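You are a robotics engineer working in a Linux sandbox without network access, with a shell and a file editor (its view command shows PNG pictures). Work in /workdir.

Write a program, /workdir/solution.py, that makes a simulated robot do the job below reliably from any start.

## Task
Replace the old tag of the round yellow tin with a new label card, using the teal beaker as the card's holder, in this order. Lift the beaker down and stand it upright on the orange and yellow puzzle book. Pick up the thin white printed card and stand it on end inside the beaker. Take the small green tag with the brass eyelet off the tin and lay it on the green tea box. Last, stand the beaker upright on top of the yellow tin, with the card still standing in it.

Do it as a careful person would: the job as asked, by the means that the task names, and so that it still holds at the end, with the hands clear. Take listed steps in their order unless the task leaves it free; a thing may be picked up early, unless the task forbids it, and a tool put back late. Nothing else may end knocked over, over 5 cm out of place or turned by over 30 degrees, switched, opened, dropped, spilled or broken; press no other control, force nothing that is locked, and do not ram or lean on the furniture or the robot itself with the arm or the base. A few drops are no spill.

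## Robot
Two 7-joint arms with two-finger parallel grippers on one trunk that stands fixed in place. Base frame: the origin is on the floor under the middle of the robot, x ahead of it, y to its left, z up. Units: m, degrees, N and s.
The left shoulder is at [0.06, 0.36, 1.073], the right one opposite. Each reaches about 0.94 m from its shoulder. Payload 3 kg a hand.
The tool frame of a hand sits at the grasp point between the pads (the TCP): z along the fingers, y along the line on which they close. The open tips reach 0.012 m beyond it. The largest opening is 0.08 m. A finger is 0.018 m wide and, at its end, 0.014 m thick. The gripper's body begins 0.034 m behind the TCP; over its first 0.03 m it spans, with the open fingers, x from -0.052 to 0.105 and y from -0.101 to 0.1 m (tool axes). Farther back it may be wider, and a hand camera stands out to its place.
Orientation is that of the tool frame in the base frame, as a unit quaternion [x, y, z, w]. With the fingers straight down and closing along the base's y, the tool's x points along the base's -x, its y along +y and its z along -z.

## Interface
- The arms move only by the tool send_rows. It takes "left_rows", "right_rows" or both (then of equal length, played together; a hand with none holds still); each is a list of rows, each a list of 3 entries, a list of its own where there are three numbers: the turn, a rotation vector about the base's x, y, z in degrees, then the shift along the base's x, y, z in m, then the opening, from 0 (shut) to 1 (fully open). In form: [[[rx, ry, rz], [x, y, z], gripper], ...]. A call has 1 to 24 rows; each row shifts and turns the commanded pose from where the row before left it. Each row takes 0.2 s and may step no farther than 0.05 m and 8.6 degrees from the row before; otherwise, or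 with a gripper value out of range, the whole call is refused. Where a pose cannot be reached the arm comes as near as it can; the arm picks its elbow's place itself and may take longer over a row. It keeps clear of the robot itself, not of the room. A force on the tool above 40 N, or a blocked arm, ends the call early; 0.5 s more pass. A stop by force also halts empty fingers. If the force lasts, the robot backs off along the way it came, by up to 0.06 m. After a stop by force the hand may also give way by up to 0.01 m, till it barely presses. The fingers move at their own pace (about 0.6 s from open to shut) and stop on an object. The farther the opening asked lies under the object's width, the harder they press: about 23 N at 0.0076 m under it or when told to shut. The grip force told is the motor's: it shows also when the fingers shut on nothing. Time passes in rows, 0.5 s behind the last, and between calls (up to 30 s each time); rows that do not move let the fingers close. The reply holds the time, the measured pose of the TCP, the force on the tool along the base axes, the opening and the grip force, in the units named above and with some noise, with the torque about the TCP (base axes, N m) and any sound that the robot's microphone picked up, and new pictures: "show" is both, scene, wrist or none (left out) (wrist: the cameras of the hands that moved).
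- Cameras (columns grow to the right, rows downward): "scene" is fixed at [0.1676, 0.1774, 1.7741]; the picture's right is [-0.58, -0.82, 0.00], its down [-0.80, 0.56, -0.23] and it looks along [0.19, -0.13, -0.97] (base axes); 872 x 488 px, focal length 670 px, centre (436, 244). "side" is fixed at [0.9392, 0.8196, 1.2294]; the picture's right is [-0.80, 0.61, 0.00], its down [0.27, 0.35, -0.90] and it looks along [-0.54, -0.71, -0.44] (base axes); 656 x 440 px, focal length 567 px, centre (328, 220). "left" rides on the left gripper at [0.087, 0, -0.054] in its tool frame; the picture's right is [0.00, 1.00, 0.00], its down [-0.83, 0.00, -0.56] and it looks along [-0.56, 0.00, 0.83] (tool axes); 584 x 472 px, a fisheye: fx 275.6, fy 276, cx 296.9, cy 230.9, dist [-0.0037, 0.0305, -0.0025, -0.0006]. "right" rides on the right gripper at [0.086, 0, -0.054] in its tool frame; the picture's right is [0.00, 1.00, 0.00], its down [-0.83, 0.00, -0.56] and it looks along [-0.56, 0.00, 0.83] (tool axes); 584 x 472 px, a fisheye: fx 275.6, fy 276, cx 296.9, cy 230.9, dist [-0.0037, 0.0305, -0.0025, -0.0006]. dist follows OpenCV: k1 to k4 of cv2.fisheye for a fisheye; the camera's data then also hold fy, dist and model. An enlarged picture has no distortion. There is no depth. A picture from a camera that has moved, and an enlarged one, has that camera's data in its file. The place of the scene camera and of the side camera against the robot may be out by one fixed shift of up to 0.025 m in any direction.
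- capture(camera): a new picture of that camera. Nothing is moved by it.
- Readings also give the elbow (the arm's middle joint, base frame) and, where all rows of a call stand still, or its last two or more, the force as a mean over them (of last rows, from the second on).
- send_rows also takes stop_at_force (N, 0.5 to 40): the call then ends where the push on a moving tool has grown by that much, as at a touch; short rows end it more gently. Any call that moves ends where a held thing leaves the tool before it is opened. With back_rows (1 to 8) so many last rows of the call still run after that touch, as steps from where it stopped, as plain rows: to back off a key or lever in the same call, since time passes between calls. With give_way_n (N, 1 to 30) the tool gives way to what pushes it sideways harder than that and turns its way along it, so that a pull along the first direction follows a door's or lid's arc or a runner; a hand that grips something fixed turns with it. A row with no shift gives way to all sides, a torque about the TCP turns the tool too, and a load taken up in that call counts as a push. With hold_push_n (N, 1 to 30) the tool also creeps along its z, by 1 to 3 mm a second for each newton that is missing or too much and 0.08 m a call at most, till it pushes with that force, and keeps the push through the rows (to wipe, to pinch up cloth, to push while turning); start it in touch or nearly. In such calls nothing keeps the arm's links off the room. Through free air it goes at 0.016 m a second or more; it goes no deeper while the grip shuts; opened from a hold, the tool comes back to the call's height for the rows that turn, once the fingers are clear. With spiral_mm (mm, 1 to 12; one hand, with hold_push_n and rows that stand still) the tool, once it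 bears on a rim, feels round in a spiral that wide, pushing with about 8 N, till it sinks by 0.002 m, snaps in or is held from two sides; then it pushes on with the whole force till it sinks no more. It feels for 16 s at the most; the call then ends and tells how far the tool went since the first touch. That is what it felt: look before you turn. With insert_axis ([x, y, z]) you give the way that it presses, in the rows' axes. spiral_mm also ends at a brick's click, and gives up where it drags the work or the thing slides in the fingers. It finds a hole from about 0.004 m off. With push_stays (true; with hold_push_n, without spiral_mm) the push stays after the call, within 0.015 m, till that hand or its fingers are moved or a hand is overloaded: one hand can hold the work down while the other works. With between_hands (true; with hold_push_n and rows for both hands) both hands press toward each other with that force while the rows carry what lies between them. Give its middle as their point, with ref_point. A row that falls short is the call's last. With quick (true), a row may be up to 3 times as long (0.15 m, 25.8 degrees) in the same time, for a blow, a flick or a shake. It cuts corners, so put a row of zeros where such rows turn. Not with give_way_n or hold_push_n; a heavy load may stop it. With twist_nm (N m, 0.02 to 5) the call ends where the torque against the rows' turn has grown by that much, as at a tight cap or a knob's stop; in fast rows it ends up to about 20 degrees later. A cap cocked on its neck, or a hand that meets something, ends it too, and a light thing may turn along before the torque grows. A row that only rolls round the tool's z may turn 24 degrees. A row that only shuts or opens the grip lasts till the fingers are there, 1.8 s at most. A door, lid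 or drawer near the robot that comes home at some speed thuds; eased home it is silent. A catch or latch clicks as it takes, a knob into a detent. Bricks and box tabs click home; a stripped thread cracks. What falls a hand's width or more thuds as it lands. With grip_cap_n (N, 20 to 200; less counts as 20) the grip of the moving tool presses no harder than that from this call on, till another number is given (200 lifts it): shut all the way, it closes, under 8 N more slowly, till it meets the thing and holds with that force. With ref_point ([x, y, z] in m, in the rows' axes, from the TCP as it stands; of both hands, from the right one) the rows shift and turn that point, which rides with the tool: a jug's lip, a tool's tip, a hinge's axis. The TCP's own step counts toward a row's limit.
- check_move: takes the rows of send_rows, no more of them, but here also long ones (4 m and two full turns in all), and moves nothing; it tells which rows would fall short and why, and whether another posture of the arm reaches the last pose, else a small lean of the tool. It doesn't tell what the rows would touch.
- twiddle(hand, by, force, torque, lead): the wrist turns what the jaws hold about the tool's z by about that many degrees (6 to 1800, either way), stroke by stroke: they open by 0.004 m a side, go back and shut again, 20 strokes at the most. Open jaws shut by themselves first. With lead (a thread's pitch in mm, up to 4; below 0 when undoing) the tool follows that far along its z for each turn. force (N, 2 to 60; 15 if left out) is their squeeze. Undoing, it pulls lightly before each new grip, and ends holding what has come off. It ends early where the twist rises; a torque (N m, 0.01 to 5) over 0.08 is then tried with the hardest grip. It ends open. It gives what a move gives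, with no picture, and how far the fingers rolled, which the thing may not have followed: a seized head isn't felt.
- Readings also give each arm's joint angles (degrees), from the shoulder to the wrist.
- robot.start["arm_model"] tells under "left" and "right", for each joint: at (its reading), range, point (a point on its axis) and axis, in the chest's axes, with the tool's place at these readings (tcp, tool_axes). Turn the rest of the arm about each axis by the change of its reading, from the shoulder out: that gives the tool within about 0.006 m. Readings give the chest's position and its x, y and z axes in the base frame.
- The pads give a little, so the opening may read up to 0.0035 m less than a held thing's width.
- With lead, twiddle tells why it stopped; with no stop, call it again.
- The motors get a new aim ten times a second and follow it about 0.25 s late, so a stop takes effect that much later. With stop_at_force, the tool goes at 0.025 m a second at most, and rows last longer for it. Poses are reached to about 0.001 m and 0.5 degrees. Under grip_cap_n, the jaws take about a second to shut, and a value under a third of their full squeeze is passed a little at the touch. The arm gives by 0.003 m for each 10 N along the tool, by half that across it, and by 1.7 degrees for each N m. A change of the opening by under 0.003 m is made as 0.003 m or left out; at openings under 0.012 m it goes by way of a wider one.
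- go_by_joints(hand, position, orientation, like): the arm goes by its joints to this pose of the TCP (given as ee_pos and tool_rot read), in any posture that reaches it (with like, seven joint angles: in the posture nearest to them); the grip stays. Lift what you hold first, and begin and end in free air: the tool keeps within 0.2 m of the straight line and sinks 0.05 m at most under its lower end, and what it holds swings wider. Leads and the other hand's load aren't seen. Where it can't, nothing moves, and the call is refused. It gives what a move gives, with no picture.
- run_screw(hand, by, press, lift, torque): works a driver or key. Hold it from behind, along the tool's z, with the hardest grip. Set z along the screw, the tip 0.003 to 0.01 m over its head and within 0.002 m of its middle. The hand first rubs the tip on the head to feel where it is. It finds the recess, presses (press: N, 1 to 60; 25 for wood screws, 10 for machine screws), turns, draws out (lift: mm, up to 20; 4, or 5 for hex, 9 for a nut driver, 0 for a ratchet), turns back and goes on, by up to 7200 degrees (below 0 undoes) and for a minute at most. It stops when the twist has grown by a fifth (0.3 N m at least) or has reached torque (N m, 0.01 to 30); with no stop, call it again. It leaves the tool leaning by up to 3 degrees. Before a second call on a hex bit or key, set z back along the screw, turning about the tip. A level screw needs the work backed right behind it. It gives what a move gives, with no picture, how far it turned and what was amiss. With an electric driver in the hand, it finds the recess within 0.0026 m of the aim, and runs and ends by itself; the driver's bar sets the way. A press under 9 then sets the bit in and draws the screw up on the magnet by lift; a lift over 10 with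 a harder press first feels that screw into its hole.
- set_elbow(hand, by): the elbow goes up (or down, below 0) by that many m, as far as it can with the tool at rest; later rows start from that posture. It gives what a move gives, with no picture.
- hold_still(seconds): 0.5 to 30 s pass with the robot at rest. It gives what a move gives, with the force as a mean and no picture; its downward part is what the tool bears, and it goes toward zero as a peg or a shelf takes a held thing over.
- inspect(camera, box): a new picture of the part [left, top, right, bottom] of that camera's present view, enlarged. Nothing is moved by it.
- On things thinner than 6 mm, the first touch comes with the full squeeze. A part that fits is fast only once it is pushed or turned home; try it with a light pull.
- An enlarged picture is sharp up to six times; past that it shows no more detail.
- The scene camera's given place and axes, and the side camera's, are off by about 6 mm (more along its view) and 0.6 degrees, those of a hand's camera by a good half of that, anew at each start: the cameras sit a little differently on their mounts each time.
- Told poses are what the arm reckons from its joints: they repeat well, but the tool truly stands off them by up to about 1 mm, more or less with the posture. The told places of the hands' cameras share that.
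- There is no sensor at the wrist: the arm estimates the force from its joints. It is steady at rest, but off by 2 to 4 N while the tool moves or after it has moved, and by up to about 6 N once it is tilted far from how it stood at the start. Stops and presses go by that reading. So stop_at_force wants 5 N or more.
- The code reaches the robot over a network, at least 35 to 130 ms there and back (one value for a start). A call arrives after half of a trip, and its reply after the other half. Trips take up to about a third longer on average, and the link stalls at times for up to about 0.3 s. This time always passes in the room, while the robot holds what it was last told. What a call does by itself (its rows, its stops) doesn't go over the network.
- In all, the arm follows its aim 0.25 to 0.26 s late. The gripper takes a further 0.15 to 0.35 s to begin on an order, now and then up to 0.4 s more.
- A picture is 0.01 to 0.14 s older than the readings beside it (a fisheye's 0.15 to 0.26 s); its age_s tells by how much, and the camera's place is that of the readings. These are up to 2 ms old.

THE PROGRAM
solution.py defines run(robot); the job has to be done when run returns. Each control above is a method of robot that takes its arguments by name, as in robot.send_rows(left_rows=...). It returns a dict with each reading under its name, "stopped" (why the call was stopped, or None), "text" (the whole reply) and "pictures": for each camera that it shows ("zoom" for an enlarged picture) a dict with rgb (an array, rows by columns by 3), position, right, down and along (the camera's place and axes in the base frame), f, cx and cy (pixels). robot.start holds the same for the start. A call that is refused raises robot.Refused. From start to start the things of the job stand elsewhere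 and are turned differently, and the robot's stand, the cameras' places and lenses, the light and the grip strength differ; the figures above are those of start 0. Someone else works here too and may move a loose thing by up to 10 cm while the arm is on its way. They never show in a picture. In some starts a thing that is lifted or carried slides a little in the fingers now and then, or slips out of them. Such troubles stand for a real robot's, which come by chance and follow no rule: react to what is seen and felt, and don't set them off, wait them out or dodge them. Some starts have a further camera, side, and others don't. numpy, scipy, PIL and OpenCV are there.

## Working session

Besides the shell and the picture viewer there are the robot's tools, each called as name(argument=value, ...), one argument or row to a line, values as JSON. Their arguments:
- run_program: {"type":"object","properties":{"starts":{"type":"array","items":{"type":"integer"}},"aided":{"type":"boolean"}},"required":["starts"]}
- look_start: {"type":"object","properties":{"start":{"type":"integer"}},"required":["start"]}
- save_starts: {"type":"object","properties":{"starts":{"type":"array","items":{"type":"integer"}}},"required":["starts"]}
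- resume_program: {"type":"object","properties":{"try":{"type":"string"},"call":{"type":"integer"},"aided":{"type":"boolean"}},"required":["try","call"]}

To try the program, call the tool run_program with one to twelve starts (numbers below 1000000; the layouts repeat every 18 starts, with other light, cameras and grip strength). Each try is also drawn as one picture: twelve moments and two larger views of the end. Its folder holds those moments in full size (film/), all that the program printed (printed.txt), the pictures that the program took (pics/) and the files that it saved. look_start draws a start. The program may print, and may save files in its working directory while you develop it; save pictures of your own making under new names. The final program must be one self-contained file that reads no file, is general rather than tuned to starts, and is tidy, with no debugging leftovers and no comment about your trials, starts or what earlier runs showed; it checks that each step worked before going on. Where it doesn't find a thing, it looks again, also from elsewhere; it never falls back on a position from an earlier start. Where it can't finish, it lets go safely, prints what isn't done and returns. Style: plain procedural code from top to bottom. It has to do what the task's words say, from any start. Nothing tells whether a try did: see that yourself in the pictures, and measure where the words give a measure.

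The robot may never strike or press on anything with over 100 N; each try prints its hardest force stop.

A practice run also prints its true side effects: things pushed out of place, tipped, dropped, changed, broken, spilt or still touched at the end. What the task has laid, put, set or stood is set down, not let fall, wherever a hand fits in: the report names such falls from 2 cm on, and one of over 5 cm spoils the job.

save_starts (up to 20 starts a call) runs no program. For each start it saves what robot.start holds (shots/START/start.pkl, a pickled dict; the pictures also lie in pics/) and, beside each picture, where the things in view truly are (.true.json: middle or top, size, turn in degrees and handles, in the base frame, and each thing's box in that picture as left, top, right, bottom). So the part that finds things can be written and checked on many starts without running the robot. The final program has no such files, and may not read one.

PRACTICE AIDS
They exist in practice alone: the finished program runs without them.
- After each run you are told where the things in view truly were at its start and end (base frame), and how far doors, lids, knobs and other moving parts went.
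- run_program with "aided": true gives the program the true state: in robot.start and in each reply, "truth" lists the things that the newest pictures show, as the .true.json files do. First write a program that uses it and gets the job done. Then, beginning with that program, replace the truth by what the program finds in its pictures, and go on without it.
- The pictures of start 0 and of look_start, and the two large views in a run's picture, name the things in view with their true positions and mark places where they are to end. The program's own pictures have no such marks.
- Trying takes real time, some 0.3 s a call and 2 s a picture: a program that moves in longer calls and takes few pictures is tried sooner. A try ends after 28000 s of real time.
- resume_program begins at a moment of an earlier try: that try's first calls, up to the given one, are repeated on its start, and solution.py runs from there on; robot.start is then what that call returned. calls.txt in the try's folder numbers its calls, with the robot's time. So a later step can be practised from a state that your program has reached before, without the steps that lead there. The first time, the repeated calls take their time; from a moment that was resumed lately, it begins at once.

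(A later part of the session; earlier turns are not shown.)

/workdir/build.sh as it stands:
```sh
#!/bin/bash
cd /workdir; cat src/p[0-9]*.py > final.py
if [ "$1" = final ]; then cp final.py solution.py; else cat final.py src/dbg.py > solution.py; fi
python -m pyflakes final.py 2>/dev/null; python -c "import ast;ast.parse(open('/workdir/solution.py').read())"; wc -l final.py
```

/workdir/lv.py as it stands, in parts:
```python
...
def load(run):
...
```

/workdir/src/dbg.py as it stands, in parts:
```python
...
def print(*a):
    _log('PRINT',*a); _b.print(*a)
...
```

```bash
cd /workdir && cat src/p1_see.py && cat ed.py lv.py && ls runs | tail -30
```

```text
# ---------------------------------------------------------------- pictures

def project(view, points):
    local = (points - view["eye"]) @ view["axes"].T
    radius = np.hypot(local[..., 0], local[..., 1]) + 1e-9
    angle = np.arctan2(radius, local[..., 2])
    bent = angle * np.polyval([*view["dist"][::-1], 1.0], angle ** 2)
    return local[..., :2] * (bent / radius)[..., None] * view["focal"] + view["centre"]


def sample(image, pixels):
    """Values of an image at pixels of any array shape; zero outside."""
    flat = pixels.reshape(-1, 2).astype(np.float32)
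    padded = np.pad(flat, ((0, -len(flat) % 256), (0, 0))).reshape(-1, 256, 2)
    values = cv2.remap(image, padded, None, cv2.INTER_LINEAR).reshape(-1, *image.shape[2:])
    return values[:len(flat)].reshape(pixels.shape[:-1] + image.shape[2:])


def ramp(value, zero, one):
    return np.clip((value - zero) / (one - zero), 0, 1)


def chroma(rgb):
    """Log ratios of red to green and of green to blue, and the log brightness."""
    red, green, blue = np.moveaxis(np.log(cv2.GaussianBlur(rgb.astype(np.float32), (0, 0), 0.8) + 5), 2, 0)
    return red - green, green - blue, green


def colour_cast(views):
    """The camera's cast, judged by the wood of the table."""
    warm, gold, light = np.concatenate([chroma(view["rgb"]) for view in views], axis=1)
    wood = (abs(warm - 0.3) < 0.2) & (abs(gold - 0.36) < 0.24) & (light > 4.5)
    if wood.mean() < 0.03:
        return 0.0, 0.0
    return float(np.median(warm[wood])) - 0.27, float(np.median(gold[wood])) - 0.34


def bare_wood(like_wood, light):
    """Of the wood-coloured pixels, the large smooth stretches that are no darker than their surroundings."""
    blurred = [cv2.GaussianBlur(each.astype(np.float32), (0, 0), 25) for each in (light * like_wood, like_wood)]
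    smooth = cv2.morphologyEx(light, cv2.MORPH_GRADIENT, np.ones((3, 3))) < 0.16
    mask = like_wood & smooth & (light > blurred[0] / (blurred[1] + 1e-4) - 0.28)
    labels = ndimage.label(ndimage.binary_opening(mask, np.ones((5, 5))))[0]
    return (labels > 0) & (np.bincount(labels.ravel())[labels] > 1200)


def develop(view):
    """Apply the camera's calibration, and rate every pixel for each colour."""
    camera = state["cameras"][view["hand"]]
    view["axes"] = camera["turn"].T @ view["told axes"]
    view["eye"] = view["told eye"] + camera["shift"] @ view["told axes"]
    warm, gold, light = chroma(view["rgb"])
    warm, gold = warm - camera["cast"][0], gold - camera["cast"][1]
    off_wood = gold - 1.3 * warm
    rows, columns = np.indices(light.shape)
    free = (np.hypot(columns - view["centre"][0], rows - view["centre"][1]) < 305) & (rows > 4) & (rows < 315)
    colours = {
        "green": ramp(off_wood, 0.06, 0.18) * ramp(warm, 0.16, 0.06) * ramp(gold, -0.12, -0.05)
        * ramp(light, 2.9, 3.3) * ramp(light, 5.2, 5.0),
        "yellow": ramp(off_wood, 0.1, 0.28) * ramp(warm, 0.04, 0.12) * ramp(light, 4.1, 4.4),
        "brass": ramp(gold, 0.4, 0.6) * ramp(off_wood, 0.0, 0.2) * ramp(warm, -0.04, 0.08),
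        "orange": ramp(off_wood, -0.14, -0.26) * ramp(light + warm, 4.7, 5.0),
        "white": ramp(np.hypot(warm, gold), 0.24, 0.14) * ramp(light, 4.7, 5.1),
        "wood": bare_wood((abs(off_wood - 0.02) < 0.13) & (warm > 0.16) & (light > 4.2) & free, light),
        "free": free,
    }
    colours["deep green"] = colours["green"] * ramp(warm, -0.03, -0.15)
    view["colours"] = {name: value.astype(np.float32) for name, value in colours.items()}
    view["linear"] = (view["rgb"].astype(np.float32) / 255) ** 2.2
    return view


def raw_view(reply, hand):
    picture = reply["pictures"][hand]
    left, _, right = np.linalg.svd(np.array([picture[axis] for axis in ("right", "down", "along")], float))
    return {
        "hand": hand, "rgb": picture["rgb"], "told axes": left @ right, "told eye": np.array(picture["position"], float),
        "focal": np.array([picture["f"], picture["fy"]]), "centre": np.array([picture["cx"], picture["cy"]]) - 0.5,
        "dist": np.array(picture["dist"], float),
        "tcp": np.array(reply[hand + "_ee_pos"]), "tool": Rotation.from_quat(reply[hand + "_tool_rot"]).as_matrix(),
    }


# Edges of an open finger in tool axes (mm): two ends, and whether it is known which side is lighter.
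FINGER_EDGES = [
    ((8.5, 49.4, 9), (8.5, 49.4, -4), True), ((6.5, 48.5, -5.5), (-7.5, 48.5, -5.5), True),
    ((8.5, 54.6, -4), (8.5, 54.6, 9), False), ((8.5, 66.3, -20.5), (8.5, 57, -6.5), False),
    ((8.5, 67, -30), (8.5, 67, -23), False), ((8.5, 54, 10.3), (8.5, 42, 10.3), False),
    ((8.5, 5, -32.6), (8.5, 38, -32.6), False),
]


def camera_shift(views):
    """How far a hand camera sits off its told place, judged by where it sees its own open fingers."""
    view = {**views[0], "eye": views[0]["told eye"]}
    grey = np.mean([np.log(each["rgb"].mean(axis=2) + 20) for each in views], axis=0).astype(np.float32)
    first, last, signed = (np.array(column) for column in zip(*FINGER_EDGES))
    points = np.linspace(first, last, 8).reshape(-1, 3) / 1000
    ways = np.tile(last - first, (8, 1)) / 1e5
    points = (np.vstack([points, points * [1, -1, 1]]) + [0, 0.0005, 0]) @ view["tool"].T + view["tcp"]
    ways = np.vstack([ways, ways * [-1, 1, -1]]) @ view["tool"].T
    normals = unit(project(view, points + ways) - project(view, points))[:, ::-1] * [1, -1]
    best = np.zeros(3)
    for step, blur in ((0.0018, 3.0), (0.0004, 1.5), (0.0001, 1.0)):
        smooth = cv2.GaussianBlur(grey, (0, 0), blur)
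        slope = np.dstack([cv2.Sobel(smooth, -1, 1, 0), cv2.Sobel(smooth, -1, 0, 1)]) * blur * 0.47
        shifts = best + np.mgrid[-8:9, -8:9, -8:9].reshape(3, -1).T * step
        pixels = project(view, points - (shifts @ view["told axes"])[:, None])
        edge = np.tanh((sample(slope, pixels) * normals).sum(axis=2))
        best = shifts[np.where(np.tile(signed, 16), 2 * edge, abs(edge)).mean(axis=1).argmax()]
    return best


# ---------------------------------------------------------------- finding things in pictures

def outline(view, corners, count):
    """Evenly spread points on the outline of a convex body, and the way outward at each."""
    sight = corners - view["eye"]
    ahead = unit(sight.mean(axis=0))
    across = unit(np.cross(ahead, view["axes"][1] + 0.01))
    flat = np.stack([sight @ across, sight @ np.cross(ahead, across)], axis=1) / np.maximum(sight @ ahead, 0.01)[:, None]
    first = cv2.convexHull((flat * 1000).astype(np.float32), returnPoints=False).ravel()
    last = np.roll(first, -1)
    lengths = np.linalg.norm(flat[last] - flat[first], axis=1)
    marks = (np.arange(count) + 0.5) * lengths.sum() / count
    side = np.searchsorted(lengths.cumsum(), marks)
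    ways = (corners[last] - corners[first])[side]
    points = corners[last[side]] - ways * ((lengths.cumsum()[side] - marks) / lengths[side])[:, None]
    outward = unit(np.cross(points - view["eye"], ways))
    return points, outward * np.sign(((points - corners.mean(axis=0)) * outward).sum())


def likeness(name, views, axes, middles, margin):
    """For each middle, 0 to 1: does the thing's colour lie just inside its outline there, and not just outside?"""
    scores = []
    for corners, colour in PARTS[name]:
        total, seen = 0.0, 0.0
        for view in views:
            points, outward = outline(view, corners @ axes.T + middles[0], 28)
            gap = max(margin, 2.2 * np.linalg.norm(middles[0] - view["eye"]) / view["focal"][0])
            pixels = project(view, np.stack([points - gap * outward, points + gap * outward]) + (middles - middles[0])[:, None, None])
            inside, outside = np.moveaxis(sample(view["colours"][colour], pixels), 1, 0)
            free = sample(view["colours"]["free"], pixels[:, 1])
            total = total + (inside * (1 - 0.7 * outside) * free).mean(axis=1)
            seen = seen + free.mean(axis=1)
        scores.append(total / np.maximum(seen, 0.6 * len(views)))
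    return np.prod(scores, axis=0) ** (1 / len(scores))


def edge_offsets(view, colour, pixels, normals, reach):
    """Along each normal: how far off the border of the colour lies (pixels), and how clear it is."""
    steps = np.arange(-reach - 4, reach + 5)
    profile = sample(view["colours"][colour], pixels[:, None] + steps[:, None] * normals[:, None])
    drop = ndimage.correlate1d(profile, np.array([1, 1, 1, 0.5, 0, -0.5, -1, -1, -1]) / 3.5)[:, 4:-4]
    best = (drop * (1 - 0.4 * (steps[4:-4] / reach) ** 2)).argmax(axis=1)
    offsets = steps[4:-4][best].astype(float)
    for _ in range(2):
        line = sample(view["linear"], pixels[:, None] + (offsets[:, None] + np.arange(-3, 4))[..., None] * normals[:, None])
        contrast = line[:, :1] - line[:, -1:]
        share = ((line[:, 1:-1] - line[:, -1:]) * contrast).sum(axis=2) / ((contrast ** 2).sum(axis=2) + 1e-8)
        offsets += np.clip(share, 0, 1).sum(axis=1) - 2.5
    visible = np.linalg.norm(line[:, 0] ** 0.45 - line[:, -1] ** 0.45, axis=1)
    free = sample(view["colours"]["free"], pixels + (offsets[:, None] + 3) * normals)
    return offsets, ramp(drop[np.arange(len(best)), best], 0.25, 0.6) * ramp(visible, 0.03, 0.1) * free


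def fit(name, views, axes, middle, keep_level=False):
    """Shift a pose, and turn it about the vertical, till the outline lies on the edges."""
    stiffness = np.diag(1 / np.array([*np.radians([0.3, 0.3, 20]), 0.02, 0.02, 1e-5 if keep_level else 0.02]) ** 2)
    change = np.zeros(6)
    for span in (0.014, 0.01, 0.007, 0.004, 0.002, 0.002):
        slopes, offsets, weights, scales = [], [], [], []
        for view in views:
            pixel_size = np.linalg.norm(middle - view["eye"]) / view["focal"][0]
            for corners, colour in PARTS[name]:
                points, outward = outline(view, corners @ axes.T + middle, 70)
                pixels = project(view, points)
                normals = (project(view, points + 1e-4 * outward) - pixels) / 1e-4
                gain = np.linalg.norm(normals, axis=1)
                reach = int(max(3, span / pixel_size))
                offset, clear = edge_offsets(view, colour, pixels, normals / gain[:, None], reach)
                slopes.append(np.hstack([np.cross(points - middle, outward), outward]))
                offsets.append(offset / gain)
                weights.append(0.1 * clear / (pixel_size ** 2 + 0.0003 ** 2))
                scales.append(reach / gain / 3.5)
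        slopes, offsets, weights, scales = (np.concatenate(each) for each in (slopes, offsets, weights, scales))
        step = np.zeros(6)
        for _ in range(6):
            trust = weights / (1 + ((offsets - slopes @ step) / scales) ** 2) ** 2
            step = np.linalg.solve(slopes.T @ (slopes * trust[:, None]) + stiffness,
                                   slopes.T @ (trust * offsets) - stiffness @ change)
        change += step
        axes, middle = Rotation.from_rotvec(step[:3]).as_matrix() @ axes, middle + step[3:]
    return {"axes": axes, "middle": middle, "score": likeness(name, views, axes, middle[None], 0.002)[0]}


def search(name, views, box, turns=None, taken=()):
    """The best fitting pose of a thing with its middle in the box and outside the taken spheres, or None.

    A box without height fixes the thing's level.
    """
    grid = np.stack(np.meshgrid(*(np.arange(low, high + 0.005, 0.01) for low, high in box.T), indexing="ij"), axis=-1)
    corners, colour = PARTS[name][0]
    total, seen = 0.0, 0.0
    for view in views:
        pixels = project(view, grid + corners[:, 2].mean() * UP)
        free = sample(view["colours"]["free"], pixels)
        total, seen = total + free * sample(view["colours"][colour], pixels), seen + free
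    coloured = total > 0.55 * np.maximum(seen, 0.6 * len(views))
    spots = grid[ndimage.binary_dilation(coloured, iterations=2)]
    for middle, radius in taken:
        spots = spots[np.linalg.norm(spots - middle, axis=1) > radius]
    cells = np.unique(np.floor(spots / 0.06), axis=0, return_inverse=True)[1].ravel()
    guesses = []
    for cell in np.unique(cells):
        middles = spots[cells == cell]
        middles = middles[np.argsort(np.linalg.norm(middles - middles.mean(axis=0), axis=1))]
        for axes in turns or TURNS[name]:
            scores = likeness(name, views, axes, middles, 0.006)
            guesses.append((scores.max(), axes, middles[scores.argmax()]))
    guesses.sort(key=lambda guess: -guess[0])
    poses = [fit(name, views, axes, middle, box[0, 2] == box[1, 2]) for _, axes, middle in guesses[:6]]
    return max(poses, key=lambda pose: pose["score"], default=None)


def camera_turns(views, landmarks):
    """How each hand camera sits askew: the turns that make all views agree on where the landmarks are."""
    sights = []
    for (number, (name, pose)), view in product(enumerate(landmarks.items()), views):
        seen = fit(name, [view], pose["axes"], pose["middle"])
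        if seen["score"] > 0.6:
            sights.append((view, number, unit(seen["middle"] - view["eye"]) @ view["axes"].T))

    def misses(unknown):
        turns, middles = dict(zip(HANDS, Rotation.from_rotvec(unknown[:6].reshape(2, 3)))), unknown[6:].reshape(-1, 3)
        return np.concatenate([unknown[:6] / 0.006] + [
            (turns[view["hand"]].apply(sight) - unit(middles[number] - view["eye"]) @ view["axes"].T) / 0.0007
            for view, number, sight in sights])

    first = np.concatenate([np.zeros(6)] + [pose["middle"] for pose in landmarks.values()])
    best = optimize.least_squares(misses, first, loss="soft_l1", x_scale=0.01).x
    return dict(zip(HANDS, Rotation.from_rotvec(best[:6].reshape(2, 3)).as_matrix()))


def contrast(view, points, outward):
    """Log colour just inside these points of an outline, less that just outside."""
    gap = 1.6 * np.linalg.norm(points - view["eye"], axis=-1, keepdims=True) / view["focal"][0]
    inside, outside = (np.log(sample(view["linear"], project(view, points + side * gap * outward)) + 0.004)
                       for side in (-1, 1))
    return inside - outside


def card_in_fingers(view, tcp, tool):
    """The pose in tool axes of a card pinched by another hand, from its three free edges."""
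    sides = [[0.0275, 0, z] for z in np.linspace(-0.015, 0.04, 12)]
    points = np.vstack([sides, np.multiply(sides, [-1, 1, 1]), [[x, 0, 0.0425] for x in np.linspace(-0.025, 0.025, 16)]])
    outward = np.repeat([[1, 0, 0], [-1, 0, 0], [0, 0, 1]], [12, 12, 16], axis=0)
    best = np.array([0.0, 0.03, 0.0])
    for steps in ((0.002, 0.002, 2.5), (0.0004, 0.0004, 0.4)):
        tries = best + np.mgrid[-10:11, -13:14, -12:13].reshape(3, -1).T * steps
        axes = turn("y", tries[:, 2:])
        middles = tries[:, :1] * [1, 0, 0] + tries[:, 1:2] * [0, 0, 1]
        seen = contrast(view, (points @ axes.transpose(0, 2, 1) + middles[:, None]) @ tool.T + tcp,
                        outward @ axes.transpose(0, 2, 1) @ tool.T)
        scores = np.tanh(np.linalg.norm(seen, axis=2) / 2).mean(axis=1) + 0.3 * np.tanh(seen.mean(axis=2)).mean(axis=1)
        best = tries[scores.argmax()]
    return {"axes": axes[scores.argmax()], "middle": middles[scores.argmax()], "score": scores.max()}


def card_top_edge(views, beaker):
    """The upper edge of a card standing in the beaker: a light line against the dark inside."""
    yaw, offset, height = np.mgrid[0:180:3, -0.018:0.0181:0.001, -0.012:0.015:0.0015].reshape(3, -1, 1)
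    along = np.hstack([np.cos(np.radians(yaw)), np.sin(np.radians(yaw)), 0 * yaw])
    across = np.cross(UP, along)
    middles = beaker["middle"] + (0.05 + height) * UP + offset * across
    points = middles[:, None] + np.linspace(-0.019, 0.019, 12)[:, None] * along[:, None]
    scores = 0.0
    for view in views:
        red = np.log(view["linear"][..., 0] + 0.004)
        aside = unit(np.cross(points - view["eye"], along[:, None])) * 0.003
        line, one, other = (sample(red, project(view, points + side * aside)) for side in (0, -1, 1))
        scores = scores + np.percentile(2 * line - np.minimum(one, other) - np.maximum(line, np.maximum(one, other)), 20, axis=1)
    best = scores.argmax()
    return {"middle": middles[best], "yaw": yaw[best, 0], "score": scores[best] / len(views)}


# ---------------------------------------------------------------- what stands on the table

def cells(points):
    """Indices of the map's cells under these points."""
    index = np.round((points[..., :2] - MAP_CORNER) / 0.01).astype(int)
    return tuple(np.moveaxis(np.clip(index, 0, np.subtract(MAP_SIZE, 1)), -1, 0))


def corners_of(name, pose):
    return np.vstack([corners for corners, _ in PARTS[name]]) @ pose["axes"].T + pose["middle"]


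def footprint(corners, margin=0):
    mask = np.zeros(MAP_SIZE, np.uint8)
    cv2.fillConvexPoly(mask, cv2.convexHull(np.stack(cells(corners)[::-1], axis=1).astype(np.int32)), 1)
    return ndimage.maximum_filter(mask, 2 * margin + 1) > 0


def silhouette(view, corners):
    mask = np.zeros(view["rgb"].shape[:2], np.uint8)
    return cv2.fillConvexPoly(mask, cv2.convexHull(project(view, corners).astype(np.int32)), 1) > 0


def ground(view, book):
    """Where the picture shows the bare table, or the book that lies flat on it."""
    colours, patch = view["colours"], np.ones((5, 5))
    mask = colours["wood"] > 0
    if book:
        cover = ndimage.binary_closing(np.maximum(colours["yellow"], colours["orange"]) > 0.5, patch)
        mask = ndimage.binary_closing(mask | cover & silhouette(view, corners_of("book", book)), patch)
    return mask * colours["free"]


def carve(views, table, book):
    """A height map, and where the table is: space is free wherever some view sees the ground through it."""
    x, y, z = np.mgrid[:MAP_SIZE[0], :MAP_SIZE[1], :23] * 0.01
    grid = np.stack([x + MAP_CORNER[0], y + MAP_CORNER[1], z + table], axis=-1)
    free = sum(sample(ground(view, book), project(view, grid)) for view in views) > 0.5
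    heights = table + 0.01 * np.cumprod(~free, axis=2).sum(axis=2)
    top = footprint(cv2.boxPoints(cv2.minAreaRect(grid[free[..., 0], 0, :2].astype(np.float32))))
    heights[~ndimage.binary_erosion(top, iterations=2) & (ndimage.minimum_filter(heights, 5) <= table)] = table
    heights[~top] = table
    heights[grid[..., 0, 0] < ROBOT_DECK[0]] = ROBOT_DECK[1]
    return heights, top
def sub(p,*pairs):
    p='/workdir/src/'+p; s=open(p).read()
    for a,b in pairs:
        assert s.count(a)==1,(a,s.count(a)); s=s.replace(a,b)
    open(p,'w').write(s)
import pickle,numpy as np,cv2,sys
from PIL import Image
exec(open('/workdir/src/p0_head.py').read()); exec(open('/workdir/src/p1_see.py').read()); exec(open('/workdir/src/p2_move.py').read())
def load(run):
    V=pickle.load(open(f'/workdir/runs/{run}/views.pkl','rb'))
    for v in V:
        if 'rgb' in v and 'told axes' not in v: v['told axes']=v['axes']
    c=V[[i for i,v in enumerate(V) if 'survey' in v][0]]['survey']; state['cameras']=c['cameras']; state['table']=c['table']
    if isinstance(c['cameras']['left'],tuple):
        import os
        f=f'/workdir/runs/{run}/cal.pkl'
        if not os.path.exists(f): state['cameras']={}; calibrate([dict(v) for v in V[:6]]); pickle.dump((state['cameras'],state['table']),open(f,'wb'))
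        state['cameras'],state['table']=pickle.load(open(f,'rb'))
    return V
def dv(V,i): return develop(dict(V[i]))
def draw(view,name,pose,img=None,col=(255,0,0)):
    img=view['rgb'].copy() if img is None else img
    for corners,_ in PARTS[name]:
        p,_=outline(view,corners@pose['axes'].T+pose['middle'],90)
        for u in project(view,p): cv2.circle(img,(int(round(u[0])),int(round(u[1]))),1,col,-1)
    return img
def mont(out,imgs,cols=3,scale=1.0):
    imgs=[np.dstack([(i*255).astype(np.uint8)]*3) if i.ndim==2 else i for i in imgs]
    h,w=imgs[0].shape[:2]; rows=-(-len(imgs)//cols); M=np.zeros((rows*h,cols*w,3),np.uint8)
    for k,i in enumerate(imgs): M[k//cols*h:k//cols*h+h,k%cols*w:k%cols*w+w]=cv2.resize(i,(w,h))
    Image.fromarray(cv2.resize(M,None,fx=scale,fy=scale,interpolation=cv2.INTER_AREA)).save(out)
def mapimg(h,table=0.63,z=5):
    im=cv2.applyColorMap(np.clip((h-table)/0.24*255,0,255).astype(np.uint8),cv2.COLORMAP_TURBO)[:,:,::-1]
    im=np.ascontiguousarray(im[15:100,35:160][::-1,::-1]); return cv2.resize(im,None,fx=z,fy=z,interpolation=cv2.INTER_NEAREST)
def mappx(p,z=5): return int((159.5-(p[1]+0.9)*100)*z),int((99.5-p[0]*100)*z)
006_start47
006_start51
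006_start55
007_start0
007_start1
007_start12
007_start13
007_start16
007_start17
007_start2
007_start4
007_start5
007_start6
007_start8
007_start9
008_start0
008_start8
009_start0
009_start17
009_start4
009_start8
010_start11
010_start14
010_start23
010_start3
010_start35
010_start43
010_start47
010_start5
010_start7
```

```bash
cd /workdir && ./build.sh
```

```text
1177 final.py
```

run_program(
  starts=[3,11,17],
  aided=true,
)

```text
start 3: the program ran to its end; ended at 236 s after 112 calls; force stops 0; side effects: none; picture: runs/011_start3/film.png
truly, at the start (base frame, m): picnic beaker middle [0.48, 0.345, 0.755], turned -90.0 degrees; puzzle book middle [0.373, -0.324, 0.634], turned -82.0 degrees; code card middle [0.53, 0.125, 0.76], turned -90.0 degrees; tarp tab with an open eyelet middle [0.745, 0.151, 0.687], turned -90.0 degrees; tea box middle [0.48, 0.345, 0.667], turned -90.0 degrees; mint tin middle [0.745, 0.151, 0.655], turned -90.0 degrees; candles box middle [0.53, 0.125, 0.695], turned -90.0 degrees; snack packet middle [0.456, -0.155, 0.64], turned -65.0 degrees; fan rotor middle [0.821, -0.319, 0.996], turned to 0.0 degrees (shut 0.0, open 360.0); speaker key middle [0.762, -0.065, 0.716], slid to -0.0 (shut 0.0, open 0.003); card box middle [0.294, 0.043, 0.662], turned -115.0 degrees; cordless fan middle [0.822, -0.313, 0.867], turned -98.0 degrees
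truly, at the end (base frame, m): picnic beaker middle [0.747, 0.151, 0.73], turned -106.0 degrees; puzzle book middle [0.373, -0.324, 0.634], turned -82.0 degrees; code card middle [0.746, 0.149, 0.735], turned -124.0 degrees; tarp tab with an open eyelet middle [0.482, 0.345, 0.712], turned -90.0 degrees; tea box middle [0.48, 0.345, 0.667], turned -90.0 degrees; mint tin middle [0.745, 0.151, 0.655], turned -90.0 degrees
truly, parts that move: fan rotor turns from 0 (shut) to 360 (open) degrees: 0 at the start, 0 to 0 on the way, 0 at the end; speaker key slides from 0 (shut) to 3 (open) mm: -0 at the start, -0 to -0 on the way, -0 at the end; fan speed key slides from 0 (shut) to 3 (open) mm: -0 at the start, -0 to -0 on the way, -0 at the end

start 11: the program ran to its end; ended at 233 s after 112 calls; force stops 0; side effects: none; picture: runs/011_start11/film.png
truly, at the start (base frame, m): picnic beaker middle [0.48, 0.345, 0.755], turned -90.0 degrees; puzzle book middle [0.373, -0.324, 0.634], turned -82.0 degrees; code card middle [0.53, 0.125, 0.76], turned -90.0 degrees; tarp tab with an open eyelet middle [0.745, 0.151, 0.687], turned -90.0 degrees; tea box middle [0.48, 0.345, 0.667], turned -90.0 degrees; mint tin middle [0.745, 0.151, 0.655], turned -90.0 degrees; candles box middle [0.53, 0.125, 0.695], turned -90.0 degrees
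truly, at the end (base frame, m): picnic beaker middle [0.745, 0.151, 0.73], turned -104.0 degrees; puzzle book middle [0.373, -0.324, 0.634], turned -82.0 degrees; code card middle [0.744, 0.15, 0.735], turned -111.0 degrees; tarp tab with an open eyelet middle [0.482, 0.344, 0.712], turned -83.0 degrees; tea box middle [0.48, 0.345, 0.667], turned -90.0 degrees; mint tin middle [0.745, 0.151, 0.655], turned -90.0 degrees
truly, parts that move: fan rotor turns from 0 (shut) to 360 (open) degrees: 0 at the start, 0 to 0 on the way, 0 at the end; fan speed key slides from 0 (shut) to 3 (open) mm: -0 at the start, -0 to -0 on the way, -0 at the end; speaker key slides from 0 (shut) to 3 (open) mm: -0 at the start, -0 to -0 on the way, -0 at the end

start 17: the program ran to its end; ended at 147 s after 75 calls; force stops 0; side effects: none; picture: runs/011_start17/film.png
truly, at the start (base frame, m): picnic beaker middle [0.48, 0.345, 0.755], turned -90.0 degrees; puzzle book middle [0.373, -0.324, 0.634], turned -82.0 degrees; code card middle [0.53, 0.125, 0.76], turned -90.0 degrees; tarp tab with an open eyelet middle [0.745, 0.151, 0.687], turned -90.0 degrees; tea box middle [0.48, 0.345, 0.667], turned -90.0 degrees; mint tin middle [0.745, 0.151, 0.655], turned -90.0 degrees; snack packet middle [0.456, -0.155, 0.64], turned -65.0 degrees; candles box middle [0.53, 0.125, 0.695], turned -90.0 degrees; speaker key middle [0.762, -0.066, 0.716], slid to -0.0 (shut 0.0, open 0.003); fan rotor middle [0.821, -0.319, 0.996], turned to 0.0 degrees (shut 0.0, open 360.0); card box middle [0.294, 0.043, 0.662], turned -115.0 degrees; cordless fan middle [0.822, -0.314, 0.867], turned -98.0 degrees; leather handbag middle [0.612, -0.343, 0.717], turned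 -140.0 degrees; portable speaker middle [0.762, -0.066, 0.672], turned -98.0 degrees
truly, at the end (base frame, m): picnic beaker middle [0.374, -0.326, 0.688], turned -153.0 degrees; puzzle book middle [0.373, -0.324, 0.634], turned -82.0 degrees; code card middle [0.373, -0.326, 0.693], turned -179.0 degrees; tarp tab with an open eyelet middle [0.745, 0.151, 0.687], turned -90.0 degrees; tea box middle [0.48, 0.345, 0.667], turned -90.0 degrees; mint tin middle [0.745, 0.151, 0.655], turned -90.0 degrees; leather handbag middle [0.612, -0.343, 0.717], turned -140.0 degrees; snack packet middle [0.456, -0.155, 0.64], turned -65.0 degrees
truly, parts that move: speaker key slides from 0 (shut) to 3 (open) mm: -0 at the start, -0 to -0 on the way, -0 at the end; fan rotor turns from 0 (shut) to 360 (open) degrees: 0 at the start, 0 to 0 on the way, 0 at the end; fan speed key slides from 0 (shut) to 3 (open) mm: -0 at the start, -0 to -0 on the way, -0 at the end
Trouble: the right hand cannot reach [ 0.25 -0.62  1.15]
Trouble: the right hand cannot reach [ 0.366 -0.342  0.98 ]
Trouble: the right hand cannot reach [ 0.368 -0.342  0.989]
Trouble: the right hand cannot reach [ 0.369 -0.342  0.991]
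Not done: lay the tag on the tea box
Not done: stand the beaker on the tin
```

```bash
cd /workdir && grep -n -E "PRINT|STOP|check" runs/011_start17/log.txt | cut -c1-220; tail -30 runs/011_start17/log.txt | cut -c1-260; sed -n 60,75p runs/011_start17/calls.txt | cut -c1-250
```

```text
41:[  65.0] STOP call 26 stopped in row 17 (left hand): touch l
92:[ 138.5] PRINT Trouble: the right hand cannot reach [ 0.25 -0.62  1.15]
94:[ 141.5] PRINT Trouble: the right hand cannot reach [ 0.366 -0.342  0.98 ]
96:[ 144.4] PRINT Trouble: the right hand cannot reach [ 0.368 -0.342  0.989]
98:[ 147.1] PRINT Trouble: the right hand cannot reach [ 0.369 -0.342  0.991]
99:[ 147.1] PRINT Not done: lay the tag on the tea box
100:[ 147.1] PRINT Not done: stand the beaker on the tin
[ 106.0] set_grip right 0  -> 0.0008  3.9s
[ 106.0] take_hold right card  -> None  0.0s
[ 107.3] move right [0.5304 0.079  0.7806] {'step': 0.01} -> False at [0.5303 0.0785 0.7799] q [-26, 82, 59, 108, 71, 33, -76] F [2.6, -1.0, 0.5] o 0.0008 5.2s
[ 108.1] move right [0.5303 0.0785 0.8009]  -> False at [0.5292 0.079  0.8017] q [-27, 80, 60, 111, 73, 32, -76] F [2.3, -1.3, -0.3] o 0.0008 3.4s
[ 112.1] travel right [ 0.374  -0.3251  0.8387] z[ 0.  0. -1.]y[-0.42  0.91  0.  ]  -> None at [ 0.3746 -0.326   0.8381] q [-46, 27, 63, 144, 133, -32, -149] F [0.0, 0.9, 0.5] o 0.0008 20.6s
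[ 113.4] VIEW 13 right
[ 113.4] search beaker . . .  -> [ 0.373  -0.3263  0.6887] yaw -0.9 lean 0.0 s 0.56  TRUE err [-1.  -0.3  0.7] 0.0s
[ 113.4] locate beaker . 0.6886920475929004  -> True [ 0.373  -0.3263  0.6887] yaw -0.9 lean 0.0 s 0.56 TRUE err [-1.  -0.3  0.7] 0.0s
[ 119.1] travel left [ 0.261  -0.0806  0.9087] z[ 0.18 -0.38 -0.91]y[0.91 0.41 0.  ]  -> None at [ 0.2596 -0.0815  0.9087] q [29, 4, 30, 154, -30, -2, 24] F [-1.2, -1.1, 1.0] o 0.08 25.4s
[ 120.3] VIEW 14 left
[ 120.3] card_in_fingers . [ 0.3747 -0.3255  0.8382] z[-0.    0.01 -1.  ]y[-0.42  0.91  0.01]  -> [0.0004 0.     0.0296] yaw 0.0 lean 0.8 s 1.23  0.3s
[ 121.5] move right [ 0.373  -0.3263  0.8208] z[ 0.01  0.01 -1.  ]y[-0.42  0.91  0.  ]  -> False at [ 0.373  -0.3262  0.8208] q [-41, 26, 58, 145, 129, -29, -143] F [0.5, 0.0, 1.1] o 0.0008 4.7s
[ 125.5] move right [ 0.373  -0.3263  0.7378] z[ 0.01  0.01 -1.  ]y[-0.42  0.91  0.  ] {'step': 0.005, 'feel': 5} -> False at [ 0.373  -0.3264  0.7376] q [-10, 30, 30, 148, 105, -15, -115] F [-0.1, 0.0, 0.6] o 0.0008 17.5s
[ 126.7] set_grip right 0.008  -> 0.0075  3.5s
[ 126.7] let_go 0.008  -> None  3.5s
[ 128.3] move right [ 0.373  -0.3262  0.7777] {'step': 0.01} -> False at [ 0.3731 -0.3256  0.7773] q [-28, 30, 46, 147, 117, -24, -130] F [-0.6, 0.7, -0.5] o 0.0075 3.4s
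[ 129.6] move right [ 0.3731 -0.3256  0.8773]  -> False at [ 0.373  -0.3262  0.8766] q [-47, 16, 61, 142, 153, -33, -168] F [1.5, -0.4, 1.1] o 0.0075 2.3s
[ 130.8] VIEW 15 right
[ 130.8] search beaker . . .  -> [ 0.3735 -0.3262  0.6887] yaw -0.6 lean 0.0 s 0.62  TRUE err [-0.5 -0.2  0.7] 0.0s
[ 130.8] locate beaker . 0.6886920475929004  -> True [ 0.3735 -0.3262  0.6887] yaw -0.6 lean 0.0 s 0.62 TRUE err [-0.5 -0.2  0.7] 0.0s
[ 130.8] card_top_edge . [ 0.3735 -0.3262  0.6887] yaw -0.6 lean 0.0 s 0.62  -> [ 0.373  -0.3253  0.7297] yaw 27.0 s 3.88  0.2s
[ 138.5] PRINT Trouble: the right hand cannot reach [ 0.25 -0.62  1.15]
[ 139.8] set_grip right 0.0195  -> 0.0195  2.4s
[ 141.5] PRINT Trouble: the right hand cannot reach [ 0.366 -0.342  0.98 ]
[ 142.7] set_grip right 0.0315  -> 0.0315  2.1s
[ 144.4] PRINT Trouble: the right hand cannot reach [ 0.368 -0.342  0.989]
[ 145.4] set_grip right 0.0435  -> 0.0435  1.9s
[ 147.1] PRINT Trouble: the right hand cannot reach [ 0.369 -0.342  0.991]
[ 147.1] PRINT Not done: lay the tag on the tea box
[ 147.1] PRINT Not done: stand the beaker on the tin
60 130.8 s send_rows
61 132.7 s send_rows
62 135.6 s go_by_joints
63 136.5 s send_rows
64 137.5 s send_rows
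65 138.5 s send_rows
66 139.8 s send_rows
67 140.7 s send_rows
68 141.5 s send_rows
69 142.7 s send_rows
70 143.5 s send_rows
71 144.4 s send_rows
72 145.4 s send_rows
73 146.3 s send_rows
74 147.1 s send_rows
```

```bash
cd /workdir && sed -n 42,72p runs/011_start17/log.txt | cut -c1-250; grep -n "go_by" runs/011_start17/calls.txt; python - <<'E'
import pickle
s=pickle.load(open('/workdir/shots/0/start.pkl','rb'))
import pprint; pprint.pprint(s['arm_model']['right'])
E
```

```text
[  69.0] move left [ 0.373  -0.3241  0.712 ] z[ 0.14 -0.31 -0.94]y[ 0.91  0.42 -0.  ] {'step': 0.002, 'feel': 6} -> True at [ 0.3737 -0.3243  0.7217] q [74, 61, -9, 84, 24, 16, -16] F [1.5, -0.3, 0.2] o 0.0688 9.6s
[  69.0] lower_till_touch left [ 0.373  -0.3241  0.722 ] z[ 0.14 -0.31 -0.94]y[ 0.91  0.42 -0.  ] 0.026 0.002  -> True  12.3s
[  70.1] set_grip left 0.08  -> 0.08  2.8s
[  70.1] let_go 0.08  -> None  2.8s
[  71.5] move left [ 0.3736 -0.3242  0.8616]  -> False at [ 0.3734 -0.324   0.8613] q [78, 44, -14, 93, 20, 25, -12] F [-0.2, -1.7, -2.0] o 0.08 2.9s
[  72.7] VIEW 10 left
[  72.7] search book . . None  -> [ 0.3732 -0.3249  0.6352] yaw -82.2 lean 0.0 s 0.75  TRUE err [ 0.2 -0.9  1.2] 0.2s
[  72.7] locate book . 0.6351773383745711  -> True [ 0.3732 -0.3249  0.6352] yaw -82.2 lean 0.0 s 0.75 TRUE err [ 0.2 -0.9  1.2] 0.2s
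[  72.7] search beaker . . .  -> [ 0.374  -0.3251  0.6887] yaw -0.2 lean 0.0 s 0.77  TRUE err [-0.   0.9  0.7] 0.0s
[  72.7] locate beaker . 0.6886920475929004  -> True [ 0.374  -0.3251  0.6887] yaw -0.2 lean 0.0 s 0.77 TRUE err [-0.   0.9  0.7] 0.0s
[  78.4] park left right  -> None at [0.35   0.5005 1.1504] q [-21, -44, -3, 146, -3, 78, -23] F [2.0, -0.5, -0.7] o 0.08 11.5s
[  78.4] first_reachable . card  -> plan right cost 2.59   z [ 0.  1. -0.] y [0. 0. 1.]  0.5s
[  78.4] park left  -> None at [0.35   0.5005 1.1504] q [-21, -44, -3, 146, -3, 78, -23] F [2.0, -0.5, -0.7] o 0.08 0.0s
[  80.3] set_grip right 0.02  -> 0.0196  3.0s
[  88.0] travel right [0.5495 0.1464 0.9107] z[ 0.  0. -1.]y[-0.72  0.7   0.  ]  -> None at [0.5509 0.1449 0.9093] q [10, 49, 47, 86, -38, 62, 20] F [-0.1, -0.6, 1.9] o 0.0196 16.8s
[  89.2] VIEW 11 right
[  89.2] search card . . None  -> [0.5301 0.1254 0.7606] yaw 90.0 lean 0.0 s 1.00  TRUE err [0.1 0.4 0.6] 0.1s
[  89.2] locate card .  -> True [0.5301 0.1254 0.7606] yaw 90.0 lean 0.0 s 1.00 TRUE err [0.1 0.4 0.6] 0.1s
[  93.1] move right [0.5301 0.0489 0.9306] z[ 0.  1. -0.]y[0. 0. 1.]  -> False at [0.5293 0.0487 0.9315] q [-47, 99, 79, 130, 12, 6, -26] F [2.7, 0.4, -0.4] o 0.0196 8.4s
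[  94.5] move right [0.5301 0.0489 0.8006] z[ 0.  1. -0.]y[0. 0. 1.]  -> False at [0.5305 0.0496 0.7999] q [-41, 99, 68, 117, 36, 18, -56] F [2.3, -1.1, -0.1] o 0.0196 3.4s
[  95.7] VIEW 12 right
[  96.8] move right [0.5303 0.054  0.7602] z[ 0.  1. -0.]y[0. 0. 1.]  -> False at [0.5305 0.0538 0.76  ] q [-37, 99, 65, 112, 42, 22, -62] F [1.2, -2.5, 0.8] o 0.0196 2.6s
[  98.3] move right [0.5303 0.079  0.7602] z[ 0.  1. -0.]y[0. 0. 1.] {'step': 0.008} -> False at [0.5306 0.0789 0.7597] q [-32, 96, 65, 108, 52, 23, -68] F [2.8, -0.9, 0.1] o 0.0196 3.1s
[  99.5] set_grip right 0  -> 0.0006  3.3s
[ 100.4] move right [0.5303 0.079  0.7622] z[ 0.  1. -0.]y[0. 0. 1.]  -> False at [0.5296 0.0783 0.7611] q [-32, 95, 64, 108, 53, 24, -69] F [3.5, -0.6, -0.5] o 0.0006 2.9s
[ 101.6] move right [0.5303 0.061  0.7622] z[ 0.  1. -0.]y[0. 0. 1.] {'step': 0.006} -> False at [0.5308 0.0612 0.7625] q [-32, 90, 62, 109, 59, 28, -72] F [3.6, 0.0, -0.6] o 0.0006 3.6s
[ 102.4] move right [0.5303 0.061  0.7602] z[ 0.  1. -0.]y[0. 0. 1.]  -> False at [0.5307 0.0614 0.7606] q [-31, 89, 61, 109, 61, 30, -73] F [3.3, -0.7, -1.3] o 0.0006 2.5s
[ 103.6] set_grip right 0.02  -> 0.0196  3.0s
[ 104.8] move right [0.5303 0.079  0.7602] z[ 0.  1. -0.]y[0. 0. 1.] {'step': 0.008} -> False at [0.5306 0.0788 0.7602] q [-26, 87, 59, 106, 67, 32, -75] F [2.7, -2.3, -0.8] o 0.0196 2.8s
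[ 106.0] set_grip right 0  -> 0.0008  3.9s
[ 106.0] take_hold right card  -> None  0.0s
1:1 1.5 s go_by_joints
2:2 4.6 s go_by_joints
9:9 19.3 s go_by_joints
10:10 20.8 s go_by_joints
31:31 78.4 s go_by_joints
62:62 135.6 s go_by_joints
{'at': [28.79, 11.38, 5.01, 100.11, -1.05, 68.6, 34.08],
 'axis': [[0.0, 0.0, 1.0],
          [-0.4816, 0.8764, 0.0],
          [0.173, 0.095, 0.9803],
          [-0.5548, 0.8318, 0.0172],
          [0.7708, 0.5217, -0.3657],
          [-0.5604, 0.8282, 0.0001],
          [-0.0008, -0.0004, -1.0]],
 'point': [[0.06, -0.36, 0.0],
           [0.06, -0.36, 0.0],
           [0.1147, -0.33, 0.3098],
           [0.1818, -0.2849, 0.2936],
           [0.5036, -0.0689, 0.2299],
           [0.5036, -0.0689, 0.2299],
           [0.5764, -0.0196, 0.1228]],
 'range': [[-164.0, 164.0],
           [-99.0, 99.0],
           [-164.0, 164.0],
           [6.0, 174.0],
           [-164.0, 164.0],
           [-33.0, 179.0],
           [-209.0, 119.0]],
 'slides': [False, False, False, False, False, False, False],
 'tcp': [0.5764, -0.0197, 0.0228],
 'tool_axes': [[-1.0, -0.0001, 0.0008],
               [-0.0001, 1.0, -0.0004],
               [-0.0008, -0.0004, -1.0]]}
```

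```bash
cd /workdir && cat > solution.py <<'E'
import numpy as np
def run(robot):
    s=robot.start
    print(s['right_ee_pos'],s['right_tool_rot'],s['right_joint angles'],s['right_elbow'],s['left_ee_pos'])
    r=robot.send_rows(right_rows=[[[0,0,0],[0,0,0.036],0.1]]*4)
    print(r['text'][:900])
    for pos,like in (([0.25,-0.62,1.15],[-50, -45, 0, 146, 0, 79, -50]),([0.25,-0.62,1.15],None),([0.4,-0.45,1.05],[-20, -45, 0, 146, 0, 79, -20])):
        try:
            r=robot.go_by_joints(hand='right',position=pos,orientation=[0,1,0,0],**({'like':like} if like else {}))
            print('OK',pos,like,r['text'][:900]); break
        except robot.Refused as e: print('REF',pos,like,e)
E
```

```text
(no output)
```

resume_program(
  try="011_start17",
  call=60,
)

```text
start 17: the program ran to its end; ended at 137 s after 2 calls; force stops 0; side effects: none; picture: runs/012_start17/film.png
truly, at the start (base frame, m): picnic beaker middle [0.48, 0.345, 0.755], turned -90.0 degrees; puzzle book middle [0.373, -0.324, 0.634], turned -82.0 degrees; code card middle [0.53, 0.125, 0.76], turned -90.0 degrees; tarp tab with an open eyelet middle [0.745, 0.151, 0.687], turned -90.0 degrees; tea box middle [0.48, 0.345, 0.667], turned -90.0 degrees; mint tin middle [0.745, 0.151, 0.655], turned -90.0 degrees; snack packet middle [0.456, -0.155, 0.64], turned -65.0 degrees; candles box middle [0.53, 0.125, 0.695], turned -90.0 degrees; speaker key middle [0.762, -0.066, 0.716], slid to -0.0 (shut 0.0, open 0.003); fan rotor middle [0.821, -0.319, 0.996], turned to 0.0 degrees (shut 0.0, open 360.0); card box middle [0.294, 0.043, 0.662], turned -115.0 degrees; cordless fan middle [0.822, -0.314, 0.867], turned -98.0 degrees; leather handbag middle [0.612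, -0.343, 0.717], turned -140.0 degrees; portable speaker middle [0.762, -0.066, 0.672], turned -98.0 degrees
truly, at the end (base frame, m): picnic beaker middle [0.374, -0.326, 0.688], turned -153.0 degrees; puzzle book middle [0.373, -0.324, 0.634], turned -82.0 degrees; code card middle [0.373, -0.326, 0.693], turned -179.0 degrees; tarp tab with an open eyelet middle [0.745, 0.151, 0.687], turned -90.0 degrees; tea box middle [0.48, 0.345, 0.667], turned -90.0 degrees; mint tin middle [0.745, 0.151, 0.655], turned -90.0 degrees; card box middle [0.294, 0.043, 0.662], turned -115.0 degrees; snack packet middle [0.456, -0.155, 0.64], turned -65.0 degrees; candles box middle [0.53, 0.125, 0.695], turned -90.0 degrees
truly, parts that move: speaker key slides from 0 (shut) to 3 (open) mm: -0 at the start, -0 to -0 on the way, -0 at the end; fan rotor turns from 0 (shut) to 360 (open) degrees: 0 at the start, 0 to 0 on the way, 0 at the end; fan speed key slides from 0 (shut) to 3 (open) mm: -0 at the start, -0 to -0 on the way, -0 at the end
[0.373, -0.3258, 0.8775] [-0.214, 0.977, 0.0, 0.005] [-47.4, 16.3, 61.5, 141.5, 153.1, -32.9, -168.7] [0.199, -0.4038, 1.3652] [0.2602, -0.0819, 0.9082]
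time_s: 131.8
left_ee_pos: [0.2601, -0.0819, 0.9082]
left_tool_rot: [0.527, 0.822, -0.12, 0.18]
left_wrist_force: [-0.8, -0.4, -1.0]
left_moment: [-0.18, -0.12, -0.01]
left_opening: 0.08
left_grip_force: 0.2
left_joint angles: [29.2, 4.0, 30.0, 153.6, -30.7, -2.2, 24.2]
left_elbow: [0.1209, 0.278, 1.383]
right_ee_pos: [0.373, -0.3258, 0.888]
right_tool_rot: [-0.215, 0.977, 0.0, 0.005]
right_wrist_force: [1.1, -1.3, -0.1]
right_moment: [0.28, 0.09, 0.06]
right_opening: 0.0075
right_grip_force: 0.1
right_joint angles: [-39.3, 11.3, 50.5, 140.3, 163.9, -32.9, -180.6]
right_elbow: [0.1881, -0.3828, 1.3733]
right hand out of reach, approached as far as the arm can: row 1 (row 1: joint 5, 6 at its end (1 is at the shoulder); short by 0.026 m and 0.0 degrees)
right joints allow a turn about the tool's z of: [290.0, -30.0]
chest position: [0.0002, 0.0002, 1.0729]
chest axes: [[1.0, 0.0, 0.0], [0
OK [0.25, -0.62, 1.15] [-50, -45, 0, 146, 0, 79, -50] time_s: 136.4
left_ee_pos: [0.2602, -0.0821, 0.9082]
left_tool_rot: [0.527, 0.822, -0.12, 0.18]
left_wrist_force: [-1.1, 0.0, -0.3]
left_moment: [-0.09, -0.13, -0.05]
left_opening: 0.08
left_grip_force: 0.2
left_joint angles: [29.2, 4.0, 30.0, 153.6, -30.6, -2.2, 24.2]
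left_elbow: [0.1209, 0.278, 1.383]
right_ee_pos: [0.2489, -0.6207, 1.1499]
right_tool_rot: [0.0, 1.0, -0.001, 0.001]
right_wrist_force: [0.5, -1.1, 1.1]
right_moment: [0.25, -0.06, -0.01]
right_opening: 0.0075
right_grip_force: 0.0
right_joint angles: [-49.3, -43.9, -3.6, 146.1, -2.5, 77.6, -51.4]
right_elbow: [-0.0482, -0.242, 1.3581]
chest position: [0.0002, -0.0, 1.0729]
chest axes: [[1.0, -0.0001, 0.0], [0.0001, 1.0, 0.0001], [0.0, -0.0001, 1.0]]
```

```bash
cd /workdir && grep -h "travel right" runs/01[01]_start*/log.txt | grep -E "0\.8[34][0-9]*\] z\[ ?-?0\. +-?0\. +-1" | cut -c1-200; cat > solution.py <<'E'
import numpy as np
def run(robot):
    s=robot.start
    print(s['right_ee_pos'],s['right_tool_rot'],s['right_joint angles'],s['right_elbow'],s['left_ee_pos'])
    for pos,like in (([0.25,-0.62,1.15],[-50, -45, 0, 146, 0, 79, -50]),([0.25,-0.62,1.15],None),([0.4,-0.45,1.05],[-20, -45, 0, 146, 0, 79, -20]),([0.4,-0.35,1.15],[0, -45, 0, 146, 0, 79, 0])):
        try:
            r=robot.go_by_joints(hand='right',position=pos,orientation=[0,1,0,0],**({'like':like} if like else {}))
            print('OK',pos,like,r['right_joint angles'],r['right_ee_pos'],r['stopped']); break
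        except robot.Refused as e: print('REF',pos,like,e)
E
```

```text
[ 220.2] travel right [ 0.3731 -0.3289  0.8384] z[ 0.  0. -1.]y[-0.41  0.91  0.  ]  -> None at [ 0.373  -0.3291  0.8391] q [-39, -9, 52, 170, 25, 16, -36] F [-1.2, 1.6, -1.3] o 0.0008 20.2s
[ 115.2] travel right [ 0.3733 -0.3262  0.8389] z[ 0.  0. -1.]y[-0.42  0.91  0.  ]  -> None at [ 0.3726 -0.3263  0.8397] q [-34, -8, 47, 171, 23, 16, -34] F [-0.6, 1.2, 0.5] o 0.0008 18.9s
[ 112.0] travel right [ 0.4227 -0.2779  0.8389] z[ 0.  0. -1.]y[-0.49  0.87  0.  ]  -> None at [ 0.4235 -0.2774  0.8396] q [-10, 1, 23, 161, -2, 17, -15] F [-0.3, -1.1, 0.4] o 0.0007 18.2s
[ 123.5] travel right [ 0.3729 -0.3276  0.8383] z[ 0.  0. -1.]y[-0.41  0.91  0.  ]  -> None at [ 0.3732 -0.3283  0.8379] q [-35, -8, 48, 171, 23, 16, -35] F [-1.4, -0.6, 0.3] o 0.0007 20.1s
[ 117.0] travel right [ 0.3756 -0.3255  0.8388] z[ 0.  0. -1.]y[-0.42  0.91  0.  ]  -> None at [ 0.3752 -0.3256  0.8381] q [-32, -7, 44, 170, 19, 16, -32] F [-0.8, 0.6, -1.4] o 0.0007 18.6s
[ 119.1] travel right [ 0.372  -0.3776  0.8389] z[ 0.  0. -1.]y[-0.39  0.92  0.  ]  -> None at [ 0.3727 -0.3776  0.8391] q [-60, -12, 68, 170, 37, 19, -52] F [-0.2, -1.4, -0.2] o 0.0006 19.5s
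[ 113.2] travel right [ 0.375  -0.3272  0.8396] z[ 0.  0. -1.]y[-0.42  0.91  0.  ]  -> None at [ 0.3757 -0.3266  0.8397] q [-52, -12, 68, 169, 36, 19, -43] F [-0.4, -0.3, -1.4] o 0.0006 18.6s
[ 110.9] travel right [ 0.4228 -0.2757  0.8381] z[ 0.  0. -1.]y[-0.5   0.87  0.  ]  -> None at [ 0.4227 -0.276   0.8381] q [-15, 2, 28, 161, -2, 17, -15] F [-1.6, 3.2, 0.2] o 0.0009 18.4s
[ 120.4] travel right [ 0.3742 -0.3752  0.8385] z[ 0.  0. -1.]y[-0.39  0.92  0.  ]  -> None at [ 0.374  -0.3753  0.8383] q [-47, -8, 51, 170, 24, 16, -42] F [0.5, -0.6, 0.5] o 0.0007 19.6s
[ 111.4] travel right [ 0.3728 -0.3267  0.8383] z[ 0.  0. -1.]y[-0.41  0.91  0.  ]  -> None at [ 0.3731 -0.3268  0.8385] q [-47, 27, 64, 144, 131, -33, -146] F [-2.4, 1.1, -2.4] o 0.0008 18.3s
[ 112.1] travel right [ 0.374  -0.3251  0.8387] z[ 0.  0. -1.]y[-0.42  0.91  0.  ]  -> None at [ 0.3746 -0.326   0.8381] q [-46, 27, 63, 144, 133, -32, -149] F [0.0, 0.9, 0.5] o 0.0008 20.6s
[ 114.4] travel right [ 0.3748 -0.3238  0.8382] z[ 0.  0. -1.]y[-0.42  0.91  0.  ]  -> None at [ 0.3752 -0.3246  0.8391] q [-45, 26, 62, 144, 134, -32, -148] F [-1.0, 1.0, -0.8] o 0.0007 19.4s
```

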